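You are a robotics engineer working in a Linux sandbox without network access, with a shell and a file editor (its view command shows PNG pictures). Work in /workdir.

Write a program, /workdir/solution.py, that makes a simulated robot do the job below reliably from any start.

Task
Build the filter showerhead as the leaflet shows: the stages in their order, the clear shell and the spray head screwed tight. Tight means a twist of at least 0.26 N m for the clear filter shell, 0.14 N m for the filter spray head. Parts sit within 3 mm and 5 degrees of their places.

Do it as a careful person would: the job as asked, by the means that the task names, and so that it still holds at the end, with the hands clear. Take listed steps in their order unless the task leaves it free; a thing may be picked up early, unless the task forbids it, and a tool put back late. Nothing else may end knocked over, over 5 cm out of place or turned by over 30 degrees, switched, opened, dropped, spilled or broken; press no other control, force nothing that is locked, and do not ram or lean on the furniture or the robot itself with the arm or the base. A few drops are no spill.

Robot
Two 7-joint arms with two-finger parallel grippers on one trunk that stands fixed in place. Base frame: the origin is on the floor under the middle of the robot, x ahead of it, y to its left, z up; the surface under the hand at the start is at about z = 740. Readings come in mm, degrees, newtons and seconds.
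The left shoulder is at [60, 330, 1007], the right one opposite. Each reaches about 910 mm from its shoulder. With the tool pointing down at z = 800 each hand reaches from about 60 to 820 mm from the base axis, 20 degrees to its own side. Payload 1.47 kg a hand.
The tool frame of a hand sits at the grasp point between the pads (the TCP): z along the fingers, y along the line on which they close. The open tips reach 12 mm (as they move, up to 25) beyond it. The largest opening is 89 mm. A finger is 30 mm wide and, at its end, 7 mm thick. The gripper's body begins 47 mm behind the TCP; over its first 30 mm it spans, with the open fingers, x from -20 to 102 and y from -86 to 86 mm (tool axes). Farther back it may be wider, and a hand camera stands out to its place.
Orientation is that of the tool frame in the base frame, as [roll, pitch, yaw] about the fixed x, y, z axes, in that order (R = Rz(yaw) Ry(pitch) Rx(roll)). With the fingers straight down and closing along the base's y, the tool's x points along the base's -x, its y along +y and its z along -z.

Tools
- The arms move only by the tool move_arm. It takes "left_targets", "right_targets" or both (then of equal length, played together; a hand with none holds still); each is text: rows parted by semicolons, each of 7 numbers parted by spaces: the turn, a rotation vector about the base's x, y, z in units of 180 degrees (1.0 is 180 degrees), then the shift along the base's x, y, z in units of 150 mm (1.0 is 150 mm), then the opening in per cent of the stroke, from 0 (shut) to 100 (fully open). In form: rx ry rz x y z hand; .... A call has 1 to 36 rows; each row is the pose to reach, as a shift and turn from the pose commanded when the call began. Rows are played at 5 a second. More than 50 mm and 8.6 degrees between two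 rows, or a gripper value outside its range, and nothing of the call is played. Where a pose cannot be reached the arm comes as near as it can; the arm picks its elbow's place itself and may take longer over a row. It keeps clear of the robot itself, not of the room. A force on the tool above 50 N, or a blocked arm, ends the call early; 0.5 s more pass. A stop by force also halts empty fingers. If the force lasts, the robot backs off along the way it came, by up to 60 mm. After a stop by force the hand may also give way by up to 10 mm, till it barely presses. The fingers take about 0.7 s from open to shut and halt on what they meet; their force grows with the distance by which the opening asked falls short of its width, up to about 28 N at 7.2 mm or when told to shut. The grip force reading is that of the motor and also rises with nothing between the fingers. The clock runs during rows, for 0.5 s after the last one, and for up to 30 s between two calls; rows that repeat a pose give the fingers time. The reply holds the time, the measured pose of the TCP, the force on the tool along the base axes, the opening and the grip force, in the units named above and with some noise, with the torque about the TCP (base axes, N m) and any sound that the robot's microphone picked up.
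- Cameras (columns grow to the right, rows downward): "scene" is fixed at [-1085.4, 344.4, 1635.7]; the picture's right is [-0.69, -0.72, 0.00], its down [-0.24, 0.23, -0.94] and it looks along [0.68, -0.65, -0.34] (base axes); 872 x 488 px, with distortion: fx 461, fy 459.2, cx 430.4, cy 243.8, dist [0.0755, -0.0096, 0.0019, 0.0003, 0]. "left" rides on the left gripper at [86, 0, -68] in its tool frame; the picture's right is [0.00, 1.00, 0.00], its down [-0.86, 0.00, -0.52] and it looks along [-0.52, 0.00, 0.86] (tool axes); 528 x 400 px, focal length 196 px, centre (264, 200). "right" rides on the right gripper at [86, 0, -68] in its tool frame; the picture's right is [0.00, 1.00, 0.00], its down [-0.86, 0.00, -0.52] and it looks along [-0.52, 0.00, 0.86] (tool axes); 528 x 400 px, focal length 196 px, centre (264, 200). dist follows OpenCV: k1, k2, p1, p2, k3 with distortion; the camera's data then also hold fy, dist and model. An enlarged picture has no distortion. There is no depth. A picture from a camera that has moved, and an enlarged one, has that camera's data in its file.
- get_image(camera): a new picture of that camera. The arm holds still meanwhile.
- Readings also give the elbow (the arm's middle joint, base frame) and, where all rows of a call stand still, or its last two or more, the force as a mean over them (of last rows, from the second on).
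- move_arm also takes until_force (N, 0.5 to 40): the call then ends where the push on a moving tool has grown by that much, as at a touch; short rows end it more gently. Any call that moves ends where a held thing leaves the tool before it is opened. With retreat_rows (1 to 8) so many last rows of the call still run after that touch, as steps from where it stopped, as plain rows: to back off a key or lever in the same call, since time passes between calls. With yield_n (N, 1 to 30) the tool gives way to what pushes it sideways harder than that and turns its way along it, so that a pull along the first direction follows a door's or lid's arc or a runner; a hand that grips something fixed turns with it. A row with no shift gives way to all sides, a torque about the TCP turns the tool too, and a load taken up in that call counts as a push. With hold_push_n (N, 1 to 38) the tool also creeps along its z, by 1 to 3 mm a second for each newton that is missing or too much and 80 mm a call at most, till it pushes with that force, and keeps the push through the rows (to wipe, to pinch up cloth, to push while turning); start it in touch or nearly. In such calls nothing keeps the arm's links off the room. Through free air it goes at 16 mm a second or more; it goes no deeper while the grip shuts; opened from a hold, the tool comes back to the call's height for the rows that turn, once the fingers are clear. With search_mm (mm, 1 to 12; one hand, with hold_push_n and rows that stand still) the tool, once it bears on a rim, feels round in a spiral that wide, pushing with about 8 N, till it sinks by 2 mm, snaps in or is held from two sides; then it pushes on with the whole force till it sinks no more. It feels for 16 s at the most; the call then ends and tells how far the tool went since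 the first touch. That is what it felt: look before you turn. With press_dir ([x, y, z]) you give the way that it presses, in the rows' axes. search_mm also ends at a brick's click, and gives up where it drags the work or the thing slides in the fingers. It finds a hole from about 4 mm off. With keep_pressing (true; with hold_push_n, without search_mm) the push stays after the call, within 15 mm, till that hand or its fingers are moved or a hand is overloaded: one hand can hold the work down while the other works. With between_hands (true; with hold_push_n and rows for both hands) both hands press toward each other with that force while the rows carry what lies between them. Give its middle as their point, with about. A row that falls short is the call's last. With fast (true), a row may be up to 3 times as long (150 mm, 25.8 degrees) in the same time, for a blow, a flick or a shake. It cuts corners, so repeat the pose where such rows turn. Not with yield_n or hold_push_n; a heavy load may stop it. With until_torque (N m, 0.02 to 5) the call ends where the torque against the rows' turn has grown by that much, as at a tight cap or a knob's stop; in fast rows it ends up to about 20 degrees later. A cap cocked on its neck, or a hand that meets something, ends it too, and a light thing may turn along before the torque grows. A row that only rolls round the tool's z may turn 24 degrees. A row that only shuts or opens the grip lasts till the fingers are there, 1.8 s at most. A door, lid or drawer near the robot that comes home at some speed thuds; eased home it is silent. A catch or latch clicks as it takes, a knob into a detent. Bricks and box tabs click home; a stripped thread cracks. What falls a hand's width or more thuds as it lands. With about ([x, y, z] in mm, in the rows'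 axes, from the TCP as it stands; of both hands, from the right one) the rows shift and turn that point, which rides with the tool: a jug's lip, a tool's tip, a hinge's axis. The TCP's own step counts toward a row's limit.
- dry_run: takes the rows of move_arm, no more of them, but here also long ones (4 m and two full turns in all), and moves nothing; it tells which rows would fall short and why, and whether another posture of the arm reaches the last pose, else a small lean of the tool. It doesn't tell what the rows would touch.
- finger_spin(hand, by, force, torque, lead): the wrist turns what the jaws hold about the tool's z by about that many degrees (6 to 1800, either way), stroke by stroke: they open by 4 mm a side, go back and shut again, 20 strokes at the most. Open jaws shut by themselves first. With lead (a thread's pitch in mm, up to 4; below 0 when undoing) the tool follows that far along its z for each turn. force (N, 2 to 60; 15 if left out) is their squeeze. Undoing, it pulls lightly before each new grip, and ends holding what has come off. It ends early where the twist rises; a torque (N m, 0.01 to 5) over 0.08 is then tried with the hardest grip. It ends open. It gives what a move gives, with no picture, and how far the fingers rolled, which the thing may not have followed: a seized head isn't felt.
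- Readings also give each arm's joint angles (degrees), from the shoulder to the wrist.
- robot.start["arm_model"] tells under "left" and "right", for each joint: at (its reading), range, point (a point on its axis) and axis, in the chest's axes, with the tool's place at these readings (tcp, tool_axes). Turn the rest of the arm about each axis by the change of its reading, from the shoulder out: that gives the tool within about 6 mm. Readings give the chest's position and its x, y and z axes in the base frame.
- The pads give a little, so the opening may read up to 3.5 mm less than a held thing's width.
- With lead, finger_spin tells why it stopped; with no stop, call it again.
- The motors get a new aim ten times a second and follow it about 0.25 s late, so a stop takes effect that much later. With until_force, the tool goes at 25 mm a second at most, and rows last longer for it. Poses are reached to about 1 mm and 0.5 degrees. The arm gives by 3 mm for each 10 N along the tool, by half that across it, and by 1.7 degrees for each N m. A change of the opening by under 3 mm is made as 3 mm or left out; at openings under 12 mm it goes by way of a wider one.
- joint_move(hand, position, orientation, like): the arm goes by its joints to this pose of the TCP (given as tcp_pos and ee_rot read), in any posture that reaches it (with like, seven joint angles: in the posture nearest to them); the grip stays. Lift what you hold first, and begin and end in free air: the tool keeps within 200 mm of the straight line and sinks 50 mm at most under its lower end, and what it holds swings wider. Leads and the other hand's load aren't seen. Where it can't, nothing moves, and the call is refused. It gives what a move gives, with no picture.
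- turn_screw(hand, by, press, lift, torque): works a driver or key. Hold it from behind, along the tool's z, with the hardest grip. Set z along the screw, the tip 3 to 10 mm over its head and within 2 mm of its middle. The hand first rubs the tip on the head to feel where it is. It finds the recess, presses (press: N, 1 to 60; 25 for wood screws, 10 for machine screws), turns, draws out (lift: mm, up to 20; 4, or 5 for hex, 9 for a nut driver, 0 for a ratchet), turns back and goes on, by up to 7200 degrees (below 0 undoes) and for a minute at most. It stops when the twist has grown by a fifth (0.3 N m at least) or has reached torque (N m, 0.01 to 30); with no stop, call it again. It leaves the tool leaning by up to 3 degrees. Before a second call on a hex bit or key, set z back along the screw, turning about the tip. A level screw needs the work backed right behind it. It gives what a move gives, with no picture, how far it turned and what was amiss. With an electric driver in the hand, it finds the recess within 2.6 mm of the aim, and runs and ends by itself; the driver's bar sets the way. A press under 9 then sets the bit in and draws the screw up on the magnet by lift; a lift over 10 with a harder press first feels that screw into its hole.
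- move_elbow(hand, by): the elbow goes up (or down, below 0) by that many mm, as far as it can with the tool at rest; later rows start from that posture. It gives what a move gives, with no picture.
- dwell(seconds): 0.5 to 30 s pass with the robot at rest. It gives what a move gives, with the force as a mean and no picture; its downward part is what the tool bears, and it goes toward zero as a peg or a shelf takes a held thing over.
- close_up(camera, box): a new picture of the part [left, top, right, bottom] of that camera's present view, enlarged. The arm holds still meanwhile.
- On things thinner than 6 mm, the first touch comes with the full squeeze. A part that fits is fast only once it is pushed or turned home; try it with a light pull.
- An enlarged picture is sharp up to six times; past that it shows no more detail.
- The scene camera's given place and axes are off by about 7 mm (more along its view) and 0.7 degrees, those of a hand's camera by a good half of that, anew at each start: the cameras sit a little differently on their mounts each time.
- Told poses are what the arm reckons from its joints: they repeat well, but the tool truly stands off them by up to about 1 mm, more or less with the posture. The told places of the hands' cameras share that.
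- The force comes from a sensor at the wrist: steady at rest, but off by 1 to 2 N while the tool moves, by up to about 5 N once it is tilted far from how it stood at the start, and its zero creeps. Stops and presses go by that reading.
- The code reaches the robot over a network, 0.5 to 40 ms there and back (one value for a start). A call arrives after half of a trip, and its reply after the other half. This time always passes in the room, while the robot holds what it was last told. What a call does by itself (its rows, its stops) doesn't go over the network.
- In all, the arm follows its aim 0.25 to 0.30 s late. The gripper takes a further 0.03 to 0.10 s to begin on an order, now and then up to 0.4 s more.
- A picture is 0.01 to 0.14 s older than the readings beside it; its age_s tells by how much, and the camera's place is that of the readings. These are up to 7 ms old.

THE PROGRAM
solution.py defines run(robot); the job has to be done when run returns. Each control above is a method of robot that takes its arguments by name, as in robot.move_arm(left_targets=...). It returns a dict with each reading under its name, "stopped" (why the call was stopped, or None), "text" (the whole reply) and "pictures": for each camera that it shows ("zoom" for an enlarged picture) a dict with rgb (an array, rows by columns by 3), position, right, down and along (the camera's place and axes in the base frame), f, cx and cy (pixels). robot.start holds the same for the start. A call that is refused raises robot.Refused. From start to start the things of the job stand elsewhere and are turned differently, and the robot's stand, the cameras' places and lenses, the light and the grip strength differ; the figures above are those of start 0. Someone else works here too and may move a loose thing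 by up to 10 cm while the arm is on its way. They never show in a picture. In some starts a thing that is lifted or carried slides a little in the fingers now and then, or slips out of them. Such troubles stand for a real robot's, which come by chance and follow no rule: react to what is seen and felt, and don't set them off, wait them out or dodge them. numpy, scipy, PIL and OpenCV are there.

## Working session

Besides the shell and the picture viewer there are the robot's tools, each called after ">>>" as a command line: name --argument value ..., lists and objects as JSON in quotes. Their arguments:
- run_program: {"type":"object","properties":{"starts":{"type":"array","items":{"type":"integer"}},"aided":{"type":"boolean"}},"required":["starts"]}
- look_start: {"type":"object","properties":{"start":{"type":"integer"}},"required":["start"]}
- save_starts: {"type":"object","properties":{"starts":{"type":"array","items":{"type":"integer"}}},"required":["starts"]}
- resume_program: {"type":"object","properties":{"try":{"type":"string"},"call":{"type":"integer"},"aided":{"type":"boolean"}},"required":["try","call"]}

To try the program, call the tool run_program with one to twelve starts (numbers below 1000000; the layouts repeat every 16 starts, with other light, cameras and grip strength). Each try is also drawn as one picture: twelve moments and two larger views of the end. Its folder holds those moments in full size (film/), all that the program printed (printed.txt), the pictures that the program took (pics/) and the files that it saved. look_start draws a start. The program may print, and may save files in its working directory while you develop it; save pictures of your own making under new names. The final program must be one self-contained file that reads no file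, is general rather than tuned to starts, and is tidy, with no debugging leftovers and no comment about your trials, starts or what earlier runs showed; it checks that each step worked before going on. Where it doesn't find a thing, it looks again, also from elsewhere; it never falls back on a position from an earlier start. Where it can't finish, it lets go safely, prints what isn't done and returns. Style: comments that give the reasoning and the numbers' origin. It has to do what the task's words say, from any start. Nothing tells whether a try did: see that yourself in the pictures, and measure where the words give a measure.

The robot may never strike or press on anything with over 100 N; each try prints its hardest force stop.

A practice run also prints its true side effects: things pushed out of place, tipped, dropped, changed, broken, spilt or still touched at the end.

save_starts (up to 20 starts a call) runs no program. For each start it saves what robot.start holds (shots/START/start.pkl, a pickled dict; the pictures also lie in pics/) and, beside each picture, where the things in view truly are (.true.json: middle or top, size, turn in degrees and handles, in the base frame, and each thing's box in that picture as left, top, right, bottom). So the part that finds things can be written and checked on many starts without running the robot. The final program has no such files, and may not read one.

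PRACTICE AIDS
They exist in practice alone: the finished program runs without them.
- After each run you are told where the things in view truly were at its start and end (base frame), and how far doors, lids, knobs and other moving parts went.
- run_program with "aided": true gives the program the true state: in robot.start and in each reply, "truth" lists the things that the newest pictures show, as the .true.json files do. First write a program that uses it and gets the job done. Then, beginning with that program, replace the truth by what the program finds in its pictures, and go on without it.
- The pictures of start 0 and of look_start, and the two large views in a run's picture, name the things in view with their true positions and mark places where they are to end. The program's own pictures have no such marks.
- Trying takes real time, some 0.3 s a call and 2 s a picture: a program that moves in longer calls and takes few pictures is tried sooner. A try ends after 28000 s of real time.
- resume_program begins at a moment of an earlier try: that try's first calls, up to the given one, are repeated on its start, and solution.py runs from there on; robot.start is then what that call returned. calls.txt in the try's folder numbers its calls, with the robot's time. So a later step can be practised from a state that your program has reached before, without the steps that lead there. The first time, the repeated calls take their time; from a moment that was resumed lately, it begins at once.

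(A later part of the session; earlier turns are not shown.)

```bash
cd /workdir && cat dev/src/10_head.py dev/src/20_view.py
```

```text
import collections
import copy
import functools
import itertools

import cv2
import numpy as np
from scipy.ndimage import gaussian_filter1d
from scipy.optimize import least_squares
from scipy.spatial.transform import Rotation

AHEAD, LEFT, UP = np.eye(3)


class Failure(Exception):
    """A step can't be completed."""


# ------------------------------------------------------------------ geometry

def norm(v):
    return np.linalg.norm(v, axis=-1)


def unit(v):
    return v / np.maximum(norm(v), 1e-12)[..., None]


def level(degrees):
    """The level unit vector at this angle from the base's x."""
    t = np.radians(degrees)
    return np.stack([np.cos(t), np.sin(t), 0 * t], -1)


def bearing(v):
    return np.degrees(np.arctan2(v[1], v[0]))


def wrap(angle, period=360.0):
    return (angle + period / 2) % period - period / 2


def turn(vector):
    """The matrix of a rotation vector in degrees."""
    return Rotation.from_rotvec(vector, degrees=True).as_matrix()


def turn_of(matrix):
    return Rotation.from_matrix(matrix).as_rotvec(degrees=True)


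def angle(a, b):
    return np.degrees(np.arctan2(norm(np.cross(a, b)), a @ b))


def slant(hand):
    """How far the fingers are from pointing straight down."""
    return angle(hand.axes[:, 2], -UP)


def swing(a, b):
    """The smallest rotation, as a vector, that takes direction a to a nearby direction b."""
    return unit(np.cross(a, b)) * angle(a, b)


def basis(axis, across=None):
    """Axes with z along axis and y toward across; if that is left out, y is level."""
    if across is None:
        across = LEFT if abs(axis[2]) > 0.995 else np.cross(UP, axis)
    x = unit(np.cross(across, axis))
    return np.array([x, np.cross(axis, x), axis]).T


def tool(heading, lean=0.0):
    """The tool's axes with the fingers down and the camera looking along heading.
    A positive lean swings the fingers forward, which lowers the camera."""
    return turn(UP * heading) @ turn([0, -lean, 0]) @ np.diag([-1.0, 1.0, -1.0])


def attitudes(tilt, step):
    """The axes that have this tilt from upright, step degrees apart."""
    return [turn(level(way) * tilt) @ UP for way in range(0, 360, step if tilt % 180 else 360)]


def grid(span, step, u=AHEAD, v=LEFT):
    """Shifts up to span along the directions u and v."""
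    k = np.arange(-int(span / step), int(span / step) + 1) * step
    return (k[:, None, None] * u + k[None, :, None] * v).reshape(-1, 3)


class Pose:
    """Where a round part is: the middle of its lower end, and its axis."""

    def __init__(self, foot, axis=UP, quality=0.0):
        self.foot, self.axis, self.quality = np.array(foot, float), unit(np.array(axis, float)), quality

    def at(self, height):
        return self.foot + self.axis * height

    def shifted(self, by):
        return Pose(self.foot + by, self.axis, self.quality)

    def turned(self, rotation, about):
        return Pose(about + turn(rotation) @ (self.foot - about), turn(rotation) @ self.axis, self.quality)

    def __repr__(self):  #DEV
        return f"{np.round(self.foot, 1)} ax{np.round(self.axis, 3)} q{self.quality:.2f}"  #DEV


class Frame:
    """A place and axes: those of a hand's tool, of the board or of the leaflet."""

    def __init__(self, origin, axes):
        self.origin, self.axes = np.array(origin, float), axes

    def shifted(self, by):
        return Frame(self.origin + by, self.axes)

    def turned(self, rotation, about):
        return Frame(about + turn(rotation) @ (self.origin - about), turn(rotation) @ self.axes)

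    def world(self, thing):
        """Points or a pose, from this frame to the base frame."""
        if isinstance(thing, Pose):
            return Pose(self.world(thing.foot), self.axes @ thing.axis, thing.quality)
        return self.origin + thing @ self.axes.T

    def local(self, thing):
        """Points or a pose, from the base frame to this one."""
        return Frame(-self.origin @ self.axes, self.axes.T).world(thing)


# -------------------------------------------------------------------- shapes

class Shape:
    """A turned part. profile: (radius, height) corners, anticlockwise round its half section.
    creases: corners that show as a line even where they aren't on the silhouette.
    blind: corners (with the side that follows each) that don't show reliably."""

    def __init__(self, profile, creases=(), blind=()):
        self.profile, self.creases, self.blind = np.array(profile, float), creases, blind
        self.radius, self.height = self.profile.max(0)
        section = np.zeros((1300, 320), np.uint8)  # 0.1 mm cells, from 2 mm under the foot
        cv2.fillPoly(section, [np.round(self.profile * 10 + [0, 20]).astype(np.int32)], 1)
        self.section = cv2.erode(section, np.ones((3, 3)))
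        self.clouds = {}

    def cloud(self, pose, step=3.0):
        """Points on the surface, at most step apart."""
        if step not in self.clouds:
            rings = np.concatenate([np.linspace(a, b, int(norm(b - a) / step) + 1, endpoint=False)
                                    for a, b in zip(self.profile, np.roll(self.profile, -1, 0))])
            self.clouds[step] = np.concatenate([
                level(np.linspace(0, 360, int(2 * np.pi * r / step) + 1, endpoint=False)) * r + UP * z
                for r, z in rings if r > 0])
        return Frame(pose.foot, basis(pose.axis)).world(self.clouds[step])

    def hides(self, pose, points, eye):
        """Which of the points lie behind this part's material, seen from eye."""
        steps = np.r_[np.arange(0.5, 10, 0.5), np.arange(10, 150, 2.5)]
        q = points[:, None] + unit(eye - points)[:, None] * steps[:, None] - pose.foot
        z = q @ pose.axis
        r = np.sqrt(np.maximum((q * q).sum(-1) - z * z, 0))
        return self.section[np.clip(z * 10 + 20.5, 0, 1299).astype(int),
                            np.minimum(r * 10 + 0.5, 319).astype(int)].any(1)

    def outline(self, pose, eye, step=1.2):
        """Points and tangents of the edges seen from eye."""
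        eye_z = (eye - pose.foot) @ pose.axis
        toward = eye - pose.at(eye_z)
        sides = np.roll(self.profile, -1, 0) - self.profile
        normals = unit(sides[:, ::-1] * [1, -1])
        # A side faces the eye at the azimuth t where a cos t + b > 0.
        a = normals[:, 0] * norm(toward)
        b = normals[:, 1] * (eye_z - self.profile[:, 1]) - normals[:, 0] * self.profile[:, 0]
        rows = []  # radius, height, azimuth, then the tangent: outward, around, along
        for i, (r, z) in enumerate(self.profile):
            if i in self.blind:
                continue
            t = np.linspace(0, 2 * np.pi, int(2 * np.pi * r / step), endpoint=False)
            before, after = (a[j] * np.cos(t) + b[j] > 0 for j in (i - 1, i))
            convex = sides[i - 1, 0] * sides[i, 1] > sides[i - 1, 1] * sides[i, 0]
            shows = ((before != after) & convex) | (before & after & (i in self.creases))
            rows += [(r, z, azimuth, 0, 1, 0) for azimuth in t[shows]]
            if abs(b[i]) < abs(a[i]):
                count = int(norm(sides[i]) / step)
                rows += [(*(self.profile[i] + sides[i] * (k + 0.5) / count), way * np.arccos(-b[i] / a[i]),
                          sides[i, 0], 0, sides[i, 1]) for way in (1, -1) for k in range(count)]
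        r, z, t, outward, around, along = np.array(rows).T[..., None]
        radial = np.cos(t) * unit(toward) + np.sin(t) * np.cross(pose.axis, unit(toward))
        points = pose.foot + radial * r + pose.axis * z
        tangents = unit(radial * outward + np.cross(pose.axis, radial) * around + pose.axis * along)
        seen = ~self.hides(pose, points, eye)
        return points[seen], tangents[seen]


class Stack:
    """Parts on one axis, to be fitted as one shape. It stands on the base's foot."""

    def __init__(self, parts):
        self.parts = parts
        self.radius = max(part.shape.radius for part in parts)
        self.height = max(part.seat + part.shape.height for part in parts)

    def outline(self, pose, eye, step):
        """As a Shape's, less what the parts hide of each other."""
        placed = [(part.shape, Pose(pose.at(part.seat), pose.axis)) for part in self.parts]
        points, tangents = (np.concatenate(column) for column in zip(*(shape.outline(at, eye, step) for shape, at in placed)))
        seen = ~np.any([shape.hides(at, points, eye) for shape, at in placed], 0)
        return points[seen], tangents[seen]


# The kit's dimensions, measured on the parts in calibrated close-ups.
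BASE = Shape([(0, 0), (13, 0), (13, 16), (26, 16), (29, 19.5), (29, 30), (24.9, 30), (24.9, 43.2), (24, 44),
              (6, 44), (6, 119), (4, 122), (0, 122)], creases=(11,), blind=(1, 2))
SEAL = Shape([(25.8, 0), (28, 0), (28.9, 1), (29, 3), (28.3, 4), (25.3, 4.2)], creases=(5,))
SCREEN = Shape([(7.4, 0), (21.8, 0), (22.35, 0.5), (22.35, 3.4), (21.8, 4), (7.4, 4), (6.4, 2)], creases=(5,), blind=(0, 6))
STAGE = Shape([(7.8, 0), (21.7, 0), (22.5, 1), (22.5, 13), (21.7, 14), (7.8, 14), (6.4, 12.2), (6.4, 1.8)],
              creases=(5, 6))
SHELL = Shape([(0, 0), (26, 0), (29.5, 0), (29.5, 16), (27, 20), (27, 88), (23.5, 94.5), (10.4, 97), (10.4, 111),
               (0, 111)])
RESTRICTOR = Shape([(0, 0), (6, 0), (6.75, 1), (6.8, 17), (6, 18), (0, 18)])
HEAD = Shape([(0, 0), (15, 0), (15, 23), (10, 27), (10, 30), (14, 39), (29, 52.7), (29, 62.8), (27.5, 65), (26, 65),
              (0, 65)], creases=(9,))

# What has a colour of its own on the parts whose chrome mirrors the board.
BASE_BOSS = Shape([(0, 38), (24.9, 38), (24.9, 44), (0, 44)])
HEAD_FACE = Shape([(0, 64), (26, 64), (26, 65), (0, 65)])

SOCKET_FLATS = 27.6  # across the flats of the hexagonal socket in the board's block


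# ------------------------------------------------------------------ pictures

SURE = 0.5  # the quality from which a fit counts: true fits reach 0.7 to 0.9, false ones about 0.3


def disc(radius):
    return cv2.getStructuringElement(cv2.MORPH_ELLIPSE, (2 * int(radius) + 1,) * 2)


def tint(colours):
    """Logarithms of red over green, of blue over green and of the brightness. Light and camera
    only add to these, so they drop out of the difference between two things in one picture."""
    logs = np.log(colours + 8)
    return np.stack([logs[..., 0] - logs[..., 1], logs[..., 2] - logs[..., 1], logs.mean(-1)], -1)


class View:
    """A picture of a hand's camera, with the camera's place corrected by the calibration."""

    def __init__(self, picture, arm):
        self.rgb = picture["rgb"].astype(np.float32)
        self.focal, self.middle = picture["f"], np.array([picture["cx"], picture["cy"]])
        self.told = Frame(picture["position"] - arm.offset,
                          np.array([picture["right"], picture["down"], picture["along"]]).T)
        self.hand, self.opening = arm.hand, arm.opening
        self.remount(arm.mount_error)

    def remount(self, error):
        """error: the camera's shift and turn on its mount, in its own axes."""
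        self.eye, self.axes = self.told.world(error[:3]), self.told.axes @ turn(error[3:])

    def project(self, points):
        q = (points - self.eye) @ self.axes
        return self.middle + self.focal * q[..., :2] / np.maximum(q[..., 2:], 1)

    def grain(self, point):
        """The millimetres that one pixel covers at the point."""
        return (point - self.eye) @ self.axes[:, 2] / self.focal

    def pixels(self, places, reach=0):
        """Interpolated colours at an array of (column, row); given a reach, the lightest within so many pixels."""
        q = (places - 0.5).astype(np.float32).reshape(-1, places.shape[-2], 2)
        rgb = cv2.dilate(self.rgb, disc(reach)) if reach else self.rgb
        return cv2.remap(rgb, q, None, cv2.INTER_LINEAR, borderMode=cv2.BORDER_REPLICATE).reshape(*places.shape[:-1], 3)

    def colours(self, points, reach=0):
        return self.pixels(self.project(points), reach)

    def on_level(self, place, height):
        """The point at this height that shows at a place in the picture."""
        ray = self.axes @ np.r_[(place - self.middle) / self.focal, 1]
        return self.eye + ray * (height - self.eye[2]) / min(ray[2], -0.05)

    def covers(self, points):
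        places = self.project(points)
        return ((places > 4) & (places < np.array(self.rgb.shape[1::-1]) - 4)).all(-1)

    def silhouette(self, shape, pose, keep=None):
        """1 in the pixels that the part would fill, 0 in the others. keep picks the points of it that count."""
        points = shape.cloud(pose, 1.5)
        columns, rows = self.project(points[self.covers(points) & (keep(points) if keep else True)]).astype(int).T
        mask = np.zeros(self.rgb.shape[:2], np.uint8)
        mask[rows, columns] = 1
        return cv2.morphologyEx(mask, cv2.MORPH_CLOSE, disc(1 + 1.5 / self.grain(pose.foot)))

    def shows(self, points):
        """Which points are inside the picture and not behind the camera's own hand."""
        return self.covers(points) & ~behind_hand(self.hand, self.opening, self.eye, points)

    def contrast(self, points, across):
        """0 to 1: how clearly the colour changes between points - across and points + across.
        Dividing by the root of the brightness evens out the sensor's grain."""
        a, b = self.colours(points + across), self.colours(points - across)
        step = norm(a - b) / np.sqrt((a + b).mean(-1) / 2 + 10)
        return step / (step + 1.5)

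    def edges(self, points, tangents, reach):
        """Seeks the edge within reach (mm) of each point of an outline. Returns the directions
        across the outline, how far along them the edge lies, and a weight for its clearness."""
        across = unit(np.cross(tangents, points - self.eye))
        places = self.project(points)
        along = unit(self.project(points + tangents * 0.01) - places)
        normal = along[:, ::-1] * [-1, 1]
        scale = ((self.project(points + across * 0.01) - places) * normal).sum(1) * 100
        width = int(np.ceil(reach * np.median(abs(scale)))) + 3
        k = np.arange(-width, width + 1)
        line = places[:, None] + normal[:, None] * k[:, None]
        colours = sum(self.pixels(line + along[:, None] * j) for j in range(-2, 3)) / 5
        slope = norm(gaussian_filter1d(colours, 1.0, axis=1, order=1))
        clear = slope / np.sqrt(gaussian_filter1d(colours.mean(2), 3, axis=1) + 10)
        peak = np.pad((slope[:, 1:-1] >= slope[:, :-2]) & (slope[:, 1:-1] > slope[:, 2:]), ((0, 0), (1, 1)))
        merit = peak * clear / (clear + 0.5) * np.exp(-(k / scale[:, None] / reach) ** 2)
        i, j = np.arange(len(points)), np.clip(merit.argmax(1), 1, 2 * width - 1)
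        a, b, c = slope[i, j - 1], slope[i, j], slope[i, j + 1]
        found = merit.max(1) > 0
        offsets = found * (k[j] + 0.5 * (a - c) / np.minimum(a - 2 * b + c, -1e-6)) / scale
        return across, offsets, found * clear[i, j] ** 2 / (clear[i, j] ** 2 + 0.25 ** 2)


def clearest(poses):
    return max(poses, key=lambda pose: pose.quality)


def search(shape, view, poses, shifts, blur=0.8, keep=None):
    """Each pose at that of the shifts where its outline shows most clearly, the clearest first."""
    found = []
    for pose in poses:
        points, tangents = shape.outline(pose, view.eye, shape.radius / 10)
        used = view.shows(points) & (keep(points) if keep else True)
        if used.sum() > 10:
            across = unit(np.cross(tangents, points - view.eye))[used] * blur
            places = points[used] + shifts[:, None]
            # Speckles differ in all directions, an edge only across itself.
            merit = (view.contrast(places, across) - 0.5 * view.contrast(places, tangents[used] * blur)).mean(1)
            found.append(Pose(pose.foot + shifts[merit.argmax()], pose.axis, merit.max()))
    return sorted(found, key=lambda pose: -pose.quality)


def fit(shape, view, pose, slack, tilt, keep=None):
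    """Moves the pose till the part's outline lies on the picture's edges. slack (mm along the
    base's axes) and tilt (degrees) say how far off the given pose may be; keep picks the points
    of the outline to use. The result's quality is the share of the outline that lies on an edge."""
    start, middle, grain = pose, shape.height / 2, view.grain(pose.foot)
    stiffness = 1 / np.r_[slack, [tilt] * 3]
    for reach in np.maximum([2.0, 1.4, 1.0, 0.7, 0.5, 0.5], 2.5 * grain):
        points, tangents = shape.outline(pose, view.eye, min(1.2, shape.radius / 12))
        used = view.shows(points) & (keep(points) if keep else True)
        if used.sum() < 20:
            return Pose(pose.foot, pose.axis)
        across, offsets, weights = view.edges(points[used], tangents[used], reach)
        slopes = np.c_[across, np.radians(np.cross(points[used] - pose.at(middle), across))]
        moved = np.r_[pose.at(middle) - start.at(middle), swing(start.axis, pose.axis)]
        change = np.zeros(6)
        for _ in range(5):  # Cauchy weights: edges of shadows and neighbours lose their pull
            w = weights / (1 + ((offsets - slopes @ change) / (reach / 4)) ** 2) / 0.6 ** 2
            change = np.linalg.solve(slopes.T * w @ slopes + np.diag(stiffness ** 2),
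                                     slopes.T * w @ offsets - stiffness ** 2 * moved)
        axis = turn(change[3:]) @ pose.axis
        on_edge = abs(offsets - slopes @ change) < max(0.25, 0.8 * grain)
        pose = Pose(pose.at(middle) + change[:3] - axis * middle, axis, (weights * on_edge).mean())
    return pose


def find_frame(views, outline, guess, span, swivel, steps):
    """Where a big thing stands, within span (mm) and swivel (degrees) of the guess; None if it doesn't show.
    outline: points of its edge in its own frame, the directions to the edge's lighter side, the colour channel
    in which that side is lighter, and the share of it that has to show. steps: those of the search, coarse to fine."""
    points, normals, channel, share = outline
    for step in steps:
        shifts, best = grid(span, step), None
        turns = int(np.ceil(np.radians(swivel) * norm(points).max() / step))
        for yaw in np.linspace(-swivel, swivel, 2 * turns + 1):
            frame, rise, seen = guess.turned(UP * yaw, guess.origin), [], []
            for view in views:
                light, dark = (frame.world(points + normals * by) + shifts[:, None] for by in (2, -max(step, 2)))
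                reach = 0.7 * step / view.grain(guess.origin)  # a thin light line mustn't fall between two steps
                seen.append(view.covers(light))
                rise.append(np.log((view.colours(light, reach) + 8) / (view.colours(dark) + 8))[..., channel])
            rise, seen = np.hstack(rise), np.hstack(seen)
            merit = (np.tanh(2 * rise) * seen).sum(1)
            i = merit.argmax()
            if best is None or merit[i] > best[0]:
                best = merit[i], frame.shifted(shifts[i]), rise[i][seen[i]]
        guess, span, swivel = best[1], 1.6 * step, 2 * swivel / turns
    log('   frame', guess.origin, round(bearing(guess.axes[:, 0]), 2), len(best[2]), (best[2] > 0.15).mean().round(2))  #DEV
    return guess if (best[2] > 0.15).sum() > share * max(len(best[2]), len(points)) else None


def rectangle(middle, u, v, half_u, half_v):
    """Points along a rectangle's sides, short of the corners, and their outward normals."""
    t = np.linspace(-0.9, 0.9, 16)[:, None]
    sides = [(way * a * half_a + t * b * half_b, way * a + 0 * t) for way in (1, -1)
             for a, b, half_a, half_b in ((u, v, half_u, half_v), (v, u, half_v, half_u))]
    points, normals = (np.concatenate(column) for column in zip(*sides))
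    return middle + points, normals


def hexagon(yaw, flats, count=10):
    """Points along a level hexagon's sides (a corner lies at yaw), and their outward normals."""
    normals = np.repeat(level(yaw + 30 + 60 * np.arange(6)), count, 0)
    along = np.tile(np.linspace(-0.23, 0.23, count) * flats, 6)[:, None]
    return normals * flats / 2 + np.cross(UP, normals) * along, normals


def find_socket(view, guess, yaw, span):
    """The middle of the empty socket's rim, sought within span of guess; None where it doesn't show.
    Its size in the picture tells how far away it is."""
    points, normals = hexagon(yaw, SOCKET_FLATS, 6)
    places = guess + grid(span, 0.6)
    outside, inside = (np.log(view.colours(places[:, None] + points + normals * way).mean(2) + 10)
                       for way in (0.9, -0.9))
    middle, flats = places[np.clip(outside - inside, -0.2, 0.2).mean(1).argmax()], SOCKET_FLATS
    for reach in np.maximum([1.2, 0.8, 0.5], 2 * view.grain(middle)):
        points, normals = hexagon(yaw, flats)
        across, offsets, weights = view.edges(middle + points, np.cross(UP, normals), reach)
        slopes = np.c_[across[:, :2], np.radians(np.cross(points, across)[:, 2]), (across * normals).sum(1) / 2]
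        change = np.zeros(4)
        for _ in range(5):
            w = weights / (1 + ((offsets - slopes @ change) / (reach / 5)) ** 2)
            change = np.linalg.solve(slopes.T * w @ slopes + 1e-3 * np.eye(4), slopes.T * w @ offsets)
        middle, yaw, flats = middle + [*change[:2], 0], yaw + change[2], flats + change[3]
    on_edge = (abs(offsets - slopes @ change) < reach / 3) & (weights > 0.3) & view.shows(middle + points)
    return view.eye + (middle - view.eye) * SOCKET_FLATS / flats if on_edge.mean() > 0.7 else None


def trace_seal(sights, poses):
    """The pose, near one of these, that lays the seal's middle line deepest inside the red pixels.
    sights: for each picture its view, its red pixels and the test of what isn't hidden in it."""
    depths = [cv2.GaussianBlur(red, (0, 0), 2 / view.grain(poses[0].foot)) for view, red, _ in sights]

    def rated(pose):
        points, values = Frame(pose.foot, basis(pose.axis)).world(level(np.arange(0, 360, 10)) * 27.1 + UP * 2), [0]
        for (view, _, keep), depth in zip(sights, depths):
            values += list(depth[tuple(view.project(points[view.shows(points) & keep(points)]).astype(int).T[::-1])])
        return Pose(pose.foot, pose.axis, np.mean(values) / 0.75)  # that much is left of a 4.5 mm band in the blur

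    best = clearest(map(rated, poses))
    for step in (2, 2, 2, 1, 1, 0.5, 0.5):
        best = clearest(rated(best.turned(tilt, best.foot).shifted(UP * z))
                        for tilt in grid(2 * step, 2 * step) for z in (-step, 0, step))
    return best


def find_flat(view, base):
    """The direction that a flat of the base's hexagonal foot faces. The flange hides the foot,
    but the six rows of holes in the tube stand over its flats."""
    directions = level(90 + np.arange(-48, 48, 0.5)) @ basis(base.axis, view.eye - base.foot).T
    points = base.at(np.arange(50, 108, 0.25)[:, None])[:, None] + directions * 6
    brightness = tint(view.colours(points))[view.covers(points).all(1), :, 2]
    holes = np.maximum(gaussian_filter1d(brightness, 10, axis=0) - brightness, 0).mean(0)
    return directions[30:-30][gaussian_filter1d(holes, 14)[30:-30].argmax()]
```

```bash
cd /workdir && cat dev/src/30_arm.py dev/src/35_parts.py
```

```text
# ----------------------------------------------------------------- the robot

STROKE = 88.8
# A hand's camera in its tool frame; the axes are right, down and along.
CAMERA = Frame([86.5, 0.5, -67.0], np.array([[0, 1, 0], [-0.8565, 0, -0.5162], [-0.5162, 0, 0.8565]]).T)
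FRONT_BOXES = 7  # so many of hand_boxes lie in front of the camera


def tip(opening):
    """How far the fingertips reach beyond the TCP: they swing on links of 55 mm,
    from 12 mm when open to 25 mm at most."""
    return np.sqrt(55 ** 2 - (opening / 2 - 8.9) ** 2) - 30


def hand_boxes(opening):
    """The hand as boxes (lowest and highest corner) in the tool frame."""
    y, z = opening / 2, tip(opening)
    finger = [((-16, y, z - 42), (16, y + 7, z)),  # pad
              ((-8, y + 7, z - 42), (8, y + 13, z - 8)),  # its backing
              ((-15, y + 2, z - 66), (15, y + 24, z - 42))]  # knuckle
    finger += [((a[0], -b[1], a[2]), (b[0], -a[1], b[2])) for a, b in finger]
    return np.array(finger + [((-21, -54, -80), (21, 54, -47)),  # palm
                              ((-8, -y - 44, -95), (8, y + 44, -47)),  # outer links
                              ((-61, -59, -150), (41, 59, -76)),  # body
                              ((67, -25, -108), (108, 25, -56)),  # camera
                              ((30, -12, -138), (93, 12, -88)),  # its strut
                              ((-55, -55, -210), (55, 55, -150)),  # flange
                              ((-75, -75, -340), (75, 75, -210))], float)  # wrist


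@functools.lru_cache(maxsize=None)
def hand_cloud(opening):
    """Points on the hand's surface in the tool frame: 3 mm apart on the fingers, 7 mm elsewhere."""
    faces = []
    for low, high in hand_boxes(opening):
        ticks = [np.linspace(a, b, int((b - a) / (3 if high[2] > 0 else 7)) + 2) for a, b in zip(low, high)]
        points = np.stack(np.meshgrid(*ticks), -1).reshape(-1, 3)
        faces.append(points[((points == low) | (points == high)).any(1)])
    return np.concatenate(faces)


def behind_hand(hand, opening, eye, points):
    """Which points the hand hides from its own camera at eye."""
    eye, rays = hand.local(eye), (points - eye) @ hand.axes + 1e-9
    hidden = np.zeros(points.shape[:-1], bool)
    for box in hand_boxes(opening)[:FRONT_BOXES]:
        low, high = (box[0] - eye) / rays, (box[1] - eye) / rays
        enter, leave = np.minimum(low, high).max(-1), np.maximum(low, high).min(-1)
        hidden |= (enter < leave) & (enter < 1) & (leave > 0)
    return hidden


def viewpoint(point, axes, distance, right=0.0, down=0.0):
    """The hand with these axes whose camera sees the point at this distance,
    so many degrees right of and under the picture's middle."""
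    ray = unit(np.r_[np.tan(np.radians([right, down])), 1])
    return Frame(point - axes @ CAMERA.world(ray * distance), axes)


class Arm:
    """One arm with its gripper and camera."""

    def __init__(self, robot, side):
        self.robot, self.side, self.sign = robot, side, 1 if side == "left" else -1
        self.model = {name: np.array(value) for name, value in robot.start["arm_model"][side].items()}
        self.chest = np.array(robot.start["chest position"])
        self.lens = robot.start["pictures"][side]
        self.mount_error = np.zeros(6)
        self.offset = np.zeros(3)  # of this arm's told places from the frame that both arms share
        self.gap = STROKE  # the opening asked for
        self.part = self.hold = None  # what the hand holds, and its pose in the tool frame
        self.brown = None  # the board's tint in this arm's camera
        self.read(robot.start)

    def read(self, reply):
        position, self.force, self.torque, self.joints = (
            np.array(reply[f"{self.side}_{name}"], float) for name in ("tcp_pos", "wrist_force", "wrist_torque", "joint angles"))
        self.opening = float(reply[self.side + "_opening"])
        self.hand = Frame(position - self.offset,
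                          Rotation.from_euler("xyz", reply[self.side + "_ee_rot"], degrees=True).as_matrix())
        self.stopped = reply.get("stopped")
        trace(self, reply)  #DEV

    # -- kinematics

    def forward(self, joints):
        """The hand at these joint angles, and each joint's point and axis."""
        rotation, shift, points, axes = np.eye(3), self.chest, [], []
        turns = turn(self.model["axis"] * (joints - self.model["at"])[:, None])
        for point, axis, own in zip(self.model["point"], self.model["axis"], turns):
            points.append(rotation @ point + shift)
            axes.append(rotation @ axis)
            rotation, shift = rotation @ own, points[-1] - rotation @ own @ point
        hand = Frame(rotation @ self.model["tcp"] + shift, rotation @ self.model["tool_axes"].T)
        return hand, np.array(points), np.array(axes)

    def winding(self, hand):
        """The hand's heading, counted toward the arm's own side from -30 to 330 degrees:
        that is the last joint's range, so a hand must never turn through -30."""
        return (self.sign * (bearing(hand.axes[:, 1]) - 90) + 30) % 360 - 30

    def posture(self, hand):
        """Joint angles with the elbow up that put the hand there; None where it is out of reach."""
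        azimuth = -self.sign * bearing(hand.world(-UP * 250) - self.chest - self.model["point"][0])
        joints = np.array([azimuth, 0, 0, 115, 0, 65, azimuth - 180 + self.winding(hand)])
        freedom = np.array([1, 1, 0.3, 1, 1, 1, 1])
        for _ in range(20):
            now, points, pivots = self.forward(joints)
            error = np.r_[(hand.origin - now.origin) / 5, turn_of(hand.axes @ now.axes.T)]  # 5 mm count as a degree
            if norm(error) < 0.2:
                return joints
            slopes = np.r_[np.radians(np.cross(pivots, now.origin - points)).T / 5, pivots.T] * freedom
            change = freedom * (slopes.T @ np.linalg.solve(slopes @ slopes.T + 0.002 * np.eye(6), error))
            joints = joints + change * min(1, 25 / abs(change).max())
        return None

    def strain(self, *hands):
        """By how many degrees these poses bring the arm too near to a joint's end, a straight elbow
        or a straight wrist (where it flips over); infinite from 18 on."""
        worst = 0.0
        for hand in hands:
            joints = self.posture(hand)
            if joints is None or not -15 <= self.winding(hand) <= 305:
                return np.inf
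            spare = np.minimum(joints - self.model["range"][:, 0], self.model["range"][:, 1] - joints)
            wrist = joints[5] * np.sin(np.radians(max(abs(joints[4]), 90)))  # its least bend as the hand comes upright
            worst = max(worst, *([28, 28, 28, 24, 28, 28, 33] - spare), 48 - joints[3], 30 - wrist)
            if worst > 18:
                return np.inf
        return worst

    def way(self, start, goal, step=40.0):
        """Poses along the straight way, the hand turning the way that its wrist allows.
        A slanting hand comes upright for the turn, or the wrist might pass through straight."""
        twist = self.sign * (self.winding(goal) - self.winding(start))
        if min(slant(start), slant(goal)) > 20 and abs(twist) > 20:
            middle = Frame((start.origin + goal.origin) / 2, tool(self.sign * self.winding(start) + twist / 2))
            return self.way(start, middle, step) + self.way(middle, goal, step)
        tip_over, by = turn_of(turn(-UP * twist) @ goal.axes @ start.axes.T), goal.origin - start.origin
        count = int(np.ceil(max(norm(by) / step, norm(UP * twist + tip_over) / 7, 1)))
        return [Frame(start.origin + by * s, turn(UP * twist * s) @ turn(tip_over * s) @ start.axes)
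                for s in np.arange(1, count + 1) / count]

    def cloud(self):
        """Points on the hand, at its present opening and the one asked for, and on what it holds."""
        other = self.part.shape.cloud(self.hold) if self.part else hand_cloud(round(self.gap))
        return np.r_[hand_cloud(round(self.opening)), other]

    # -- motion

    def play(self, rows, **options):
        """rows: (turn, shift) from the commanded pose. Tells whether the options ended the call."""
        opening = min(100, self.gap / STROKE * 100)
        text = "; ".join(" ".join(f"{v:.5f}" for v in (*np.divide(rotation, 180), *np.divide(shift, 150), opening))
                         for rotation, shift in rows)
        self.read(self.robot.move_arm(**{self.side + "_targets": text}, **options))
        if self.stopped and not options:
            raise Failure("the arm was stopped on its way: " + self.stopped)
        return bool(self.stopped)

    def shift(self, by, step=40.0, rest=0, **options):
        """A straight move from the commanded pose, step mm a row, then rest rows standing still."""
        count = int(np.clip(np.ceil(norm(by) / step), 1, 36 - rest))
        shares = [(k + 1) / count for k in range(count)] + [1] * rest
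        return self.play([(0 * UP, by * share) for share in shares], **options)

    def roll(self, by, step, lead=0.0, **options):
        """Turns an upright hand clockwise, step degrees a row, sinking by lead mm a turn."""
        turns = np.linspace(0, by, int(abs(by) / step) + 2)[1:]
        return self.play([(-UP * t, -UP * lead * t / 360) for t in turns], fast=True, **options)

    def follow(self, way):
        """Through free air along these poses. Tells whether the hand got to the last."""
        for first in range(0, len(way), 20):  # 20 rows stay under the half turn that a rotation vector can tell
            leg = way[first:first + 20]
            self.play([(turn_of(hand.axes @ self.hand.axes.T), hand.origin - self.hand.origin) for hand in leg + leg[-1:]])
            if norm(leg[-1].origin - self.hand.origin) > 6 or norm(turn_of(leg[-1].axes @ self.hand.axes.T)) > 1.5:
                return False
        return bool(way)

    def settle(self, goal, within=0.4):
        """Moves exactly. A joint sticks till it is about 0.1 degrees off its aim, which leaves the
        tool up to a millimetre off; so the aim is nudged about until the reading is right."""
        if norm(goal.origin - self.hand.origin) > 3 or norm(turn_of(goal.axes @ self.hand.axes.T)) > 3:
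            self.follow(self.way(self.hand, goal, 20))
        for attempt in range(6):
            off, twist = goal.origin - self.hand.origin, turn_of(goal.axes @ self.hand.axes.T)
            if max(norm(off), norm(twist)) > 8:
                raise Failure("the arm doesn't reach its aim")
            twist = twist * (norm(twist) > 0.4)
            if norm(off * [1, 1, 0.4]) < within + 0.04 * attempt and not twist.any():
                break
            nudge = off * (0.5 if norm(off) < 1.5 else 1)
            self.play([(twist, nudge + UP * lift) for lift in (3, 1.5, 0, 0)])

    def lower(self, height, force, step=5.0):
        """Straight down to this height of the TCP, or till something bears the hand; after a
        mere graze it goes on. Returns how far short it ended."""
        before = np.inf
        while height + 0.5 < self.hand.origin[2] < before - 1:
            before = self.hand.origin[2]
            if not self.shift(UP * (height - before), step, rest=1, until_force=force):
                break
        short = self.hand.origin[2] - height
        if short > 2 and not self.stopped:  # the arm has given way and still presses
            self.shift(UP * short, until_force=40)
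        return short

    def grip(self, gap):
        self.gap = gap
        self.shift(0 * UP, rest=1)

    def swing_to(self, goal):
        """Goes to a pose by the joints, into the elbow-up posture whatever the present one is."""
        self.read(self.robot.joint_move(
            hand=self.side, position=(goal.origin + self.offset).tolist(), like=self.posture(goal).tolist(),
            orientation=Rotation.from_matrix(goal.axes).as_euler("xyz", degrees=True).tolist()))

    # -- the camera

    def look(self, point=None, radius=0.0):
        """A picture; given a point, an enlarged one of the ball with this radius round it."""
        if point is None:
            return View(self.robot.get_image(camera=self.side)["pictures"][self.side], self)
        q = CAMERA.local(self.hand.local(point)) - self.mount_error[:3]
        size = np.array(self.lens["rgb"].shape[1::-1])
        middle = np.array([self.lens["cx"], self.lens["cy"]]) + self.lens["f"] * q[:2] / q[2]
        share = np.clip(2 * radius * self.lens["f"] * norm(q) / q[2] ** 2 / size[1], 1 / 6, 1)
        corner = np.clip(middle - size * share / 2, 0, size * (1 - share))
        box = np.round(np.r_[corner, corner + size * share]).astype(int).tolist()
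        return View(self.robot.close_up(camera=self.side, box=box)["pictures"]["zoom"], self)

    def look_at(self, shape, pose, spare=14.0):
        return self.look(pose.at(shape.height / 2), max(shape.radius, shape.height / 2) + spare)


# ----------------------------------------------------------------- the parts

def hold(lean, point, height):
    """A way to hold a part, as its pose in the tool frame: it is upright while the hand leans so,
    and its axis passes through the point at this height over its foot."""
    axis = UP @ tool(0, lean)
    return Pose(np.array(point) - axis * height, axis)


def by_tips(width, lowest, leans):
    """Holds in which the pads reach down to this height over the part's foot. The more the
    hand leans, the nearer to the pads' low corner the part sits, so that they still overlap it."""
    return [hold(lean, (x, 0, tip(width)), lowest + (16 - abs(x)) * np.sin(np.radians(abs(lean))))
            for lean, x in zip(leans, np.clip(np.array(leans) / 2.2, -15, 15))]


def by_wall(depth, lean):
    """Holds of the soft seal, which would fold in a grip across it. The pads' corners pinch its wall
    (26.8 mm from its axis) and reach depth below its middle; a whole edge would pull it straight."""
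    t = np.radians(-lean)
    return [hold(lean, (depth / np.sin(t) / 2 - 16, side, tip(4) - depth / np.cos(t) / 2), 2) for side in (26.8, -26.8)]


class Part:
    """A part of the kit.
    width: what the opening reads while it is held.
    seat: the height of its foot over the base's foot, once it is in its place.
    fall: how far above its seat it may be let go, where the hand can't reach deeper and the tube guides it.
    hue, brightness: its colour (see HUES), and the range of tint()'s third number less the board's.
    speckle: the range of its pattern's strength (see looks_like).
    coloured: the piece of it that has this colour.
    tilts: the angles from upright at which its axis can rest, from the one it is laid out with to the most awkward.
    waist: the height at which it is held for moving it from one of these to another."""
    fall, hue, brightness, speckle, tilts, thread, waist = 0, "grey", (-0.3, 9), (0, 9), (0,), None, None

    def __init__(self, name, shape, width, holds, **traits):
        self.name, self.shape, self.coloured, self.width, self.holds = name, shape, shape, width, holds
        vars(self).update(traits)

    def moving_holds(self):
        """Its usual holds, and holds from every direction: by the pads' middle, or near a corner where the ground is close."""
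        points = [(x, 0, tip(self.width) - depth) for x, depth in ((0, 10), (-11, 4), (11, 4))] if self.waist else []
        return self.holds + [hold(lean, point, self.waist) for point in points for lean in range(-165, 180, 15)]

    def mirrors(self, axis):
        """Whether it lies so that mostly its chrome shows."""
        return self.coloured is not self.shape and axis[2] < 0.8


# lead: mm a turn. length: mm from the first touch to the seat. tight: the twist that the task asks for.
Thread = collections.namedtuple("Thread", "lead length tight")
LEANS = (0, -15, 15, -30, 30)
STAGES = {"cotton": dict(speckle=(0, 0.18)), "copper": dict(hue="orange", brightness=(-9, 9)),
          "carbon": dict(brightness=(-9, 0.15)), "mineral": dict(hue="blue", brightness=(-9, 9))}


def kit(stages):
    """The parts in the leaflet's order, given that of the four stages."""
    def screen(name, seat):
        holds = by_tips(44.7, -2.5, LEANS) + by_tips(44.7, 0, LEANS)  # the latter are for a screen that is off its peg
        return Part(name, SCREEN, 44.7, holds, seat=seat, fall=14, speckle=(0.18, 9))

    seal_holds = by_wall(5.5, -48) + by_wall(5.5, -35) + by_wall(2.2, -48)  # the last are for a seal that is off its rails
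    shell_holds = [hold(lean, 0 * UP, 80) for lean in LEANS] + [
        hold(lean, 0 * UP, 60 if lean < 0 else 76) for lean in (-80, -70, 80, -60, 70, 60)]
    return [
        Part("base", BASE, 12, [hold(lean, 0 * UP, 90) for lean in LEANS], seat=0, speckle=(0, 0.08), coloured=BASE_BOSS,
             tilts=(0, 52, 104.5), waist=75),
        Part("seal", SEAL, 4, seal_holds, seat=30, fall=20, hue="red", brightness=(-9, 9)),
        screen("lower screen", 44),
        *(Part(name + " stage", STAGE, 44.9, by_tips(44.9, 3, LEANS), seat=48 + 14 * k, fall=14, tilts=(0, 90), waist=7,
               **STAGES[name]) for k, name in enumerate(stages)),
        screen("upper screen", 104),
        Part("shell", SHELL, 54, shell_holds, seat=34, speckle=(0, 0.08), tilts=(91, 0), waist=55,
             thread=Thread(3.0, 9, 0.26)),
        Part("restrictor", RESTRICTOR, 13.4, by_tips(13.4, 10, LEANS + (-45, 45)), seat=138, hue="green", brightness=(-9, 9)),
        Part("spray head", HEAD, 57.6, [hold(lean, UP * 6, 58) for lean in LEANS], seat=136, speckle=(0.07, 0.3),
             coloured=HEAD_FACE, tilts=(0, 75, 180), waist=57, thread=Thread(1.8, 7, 0.14))]
```

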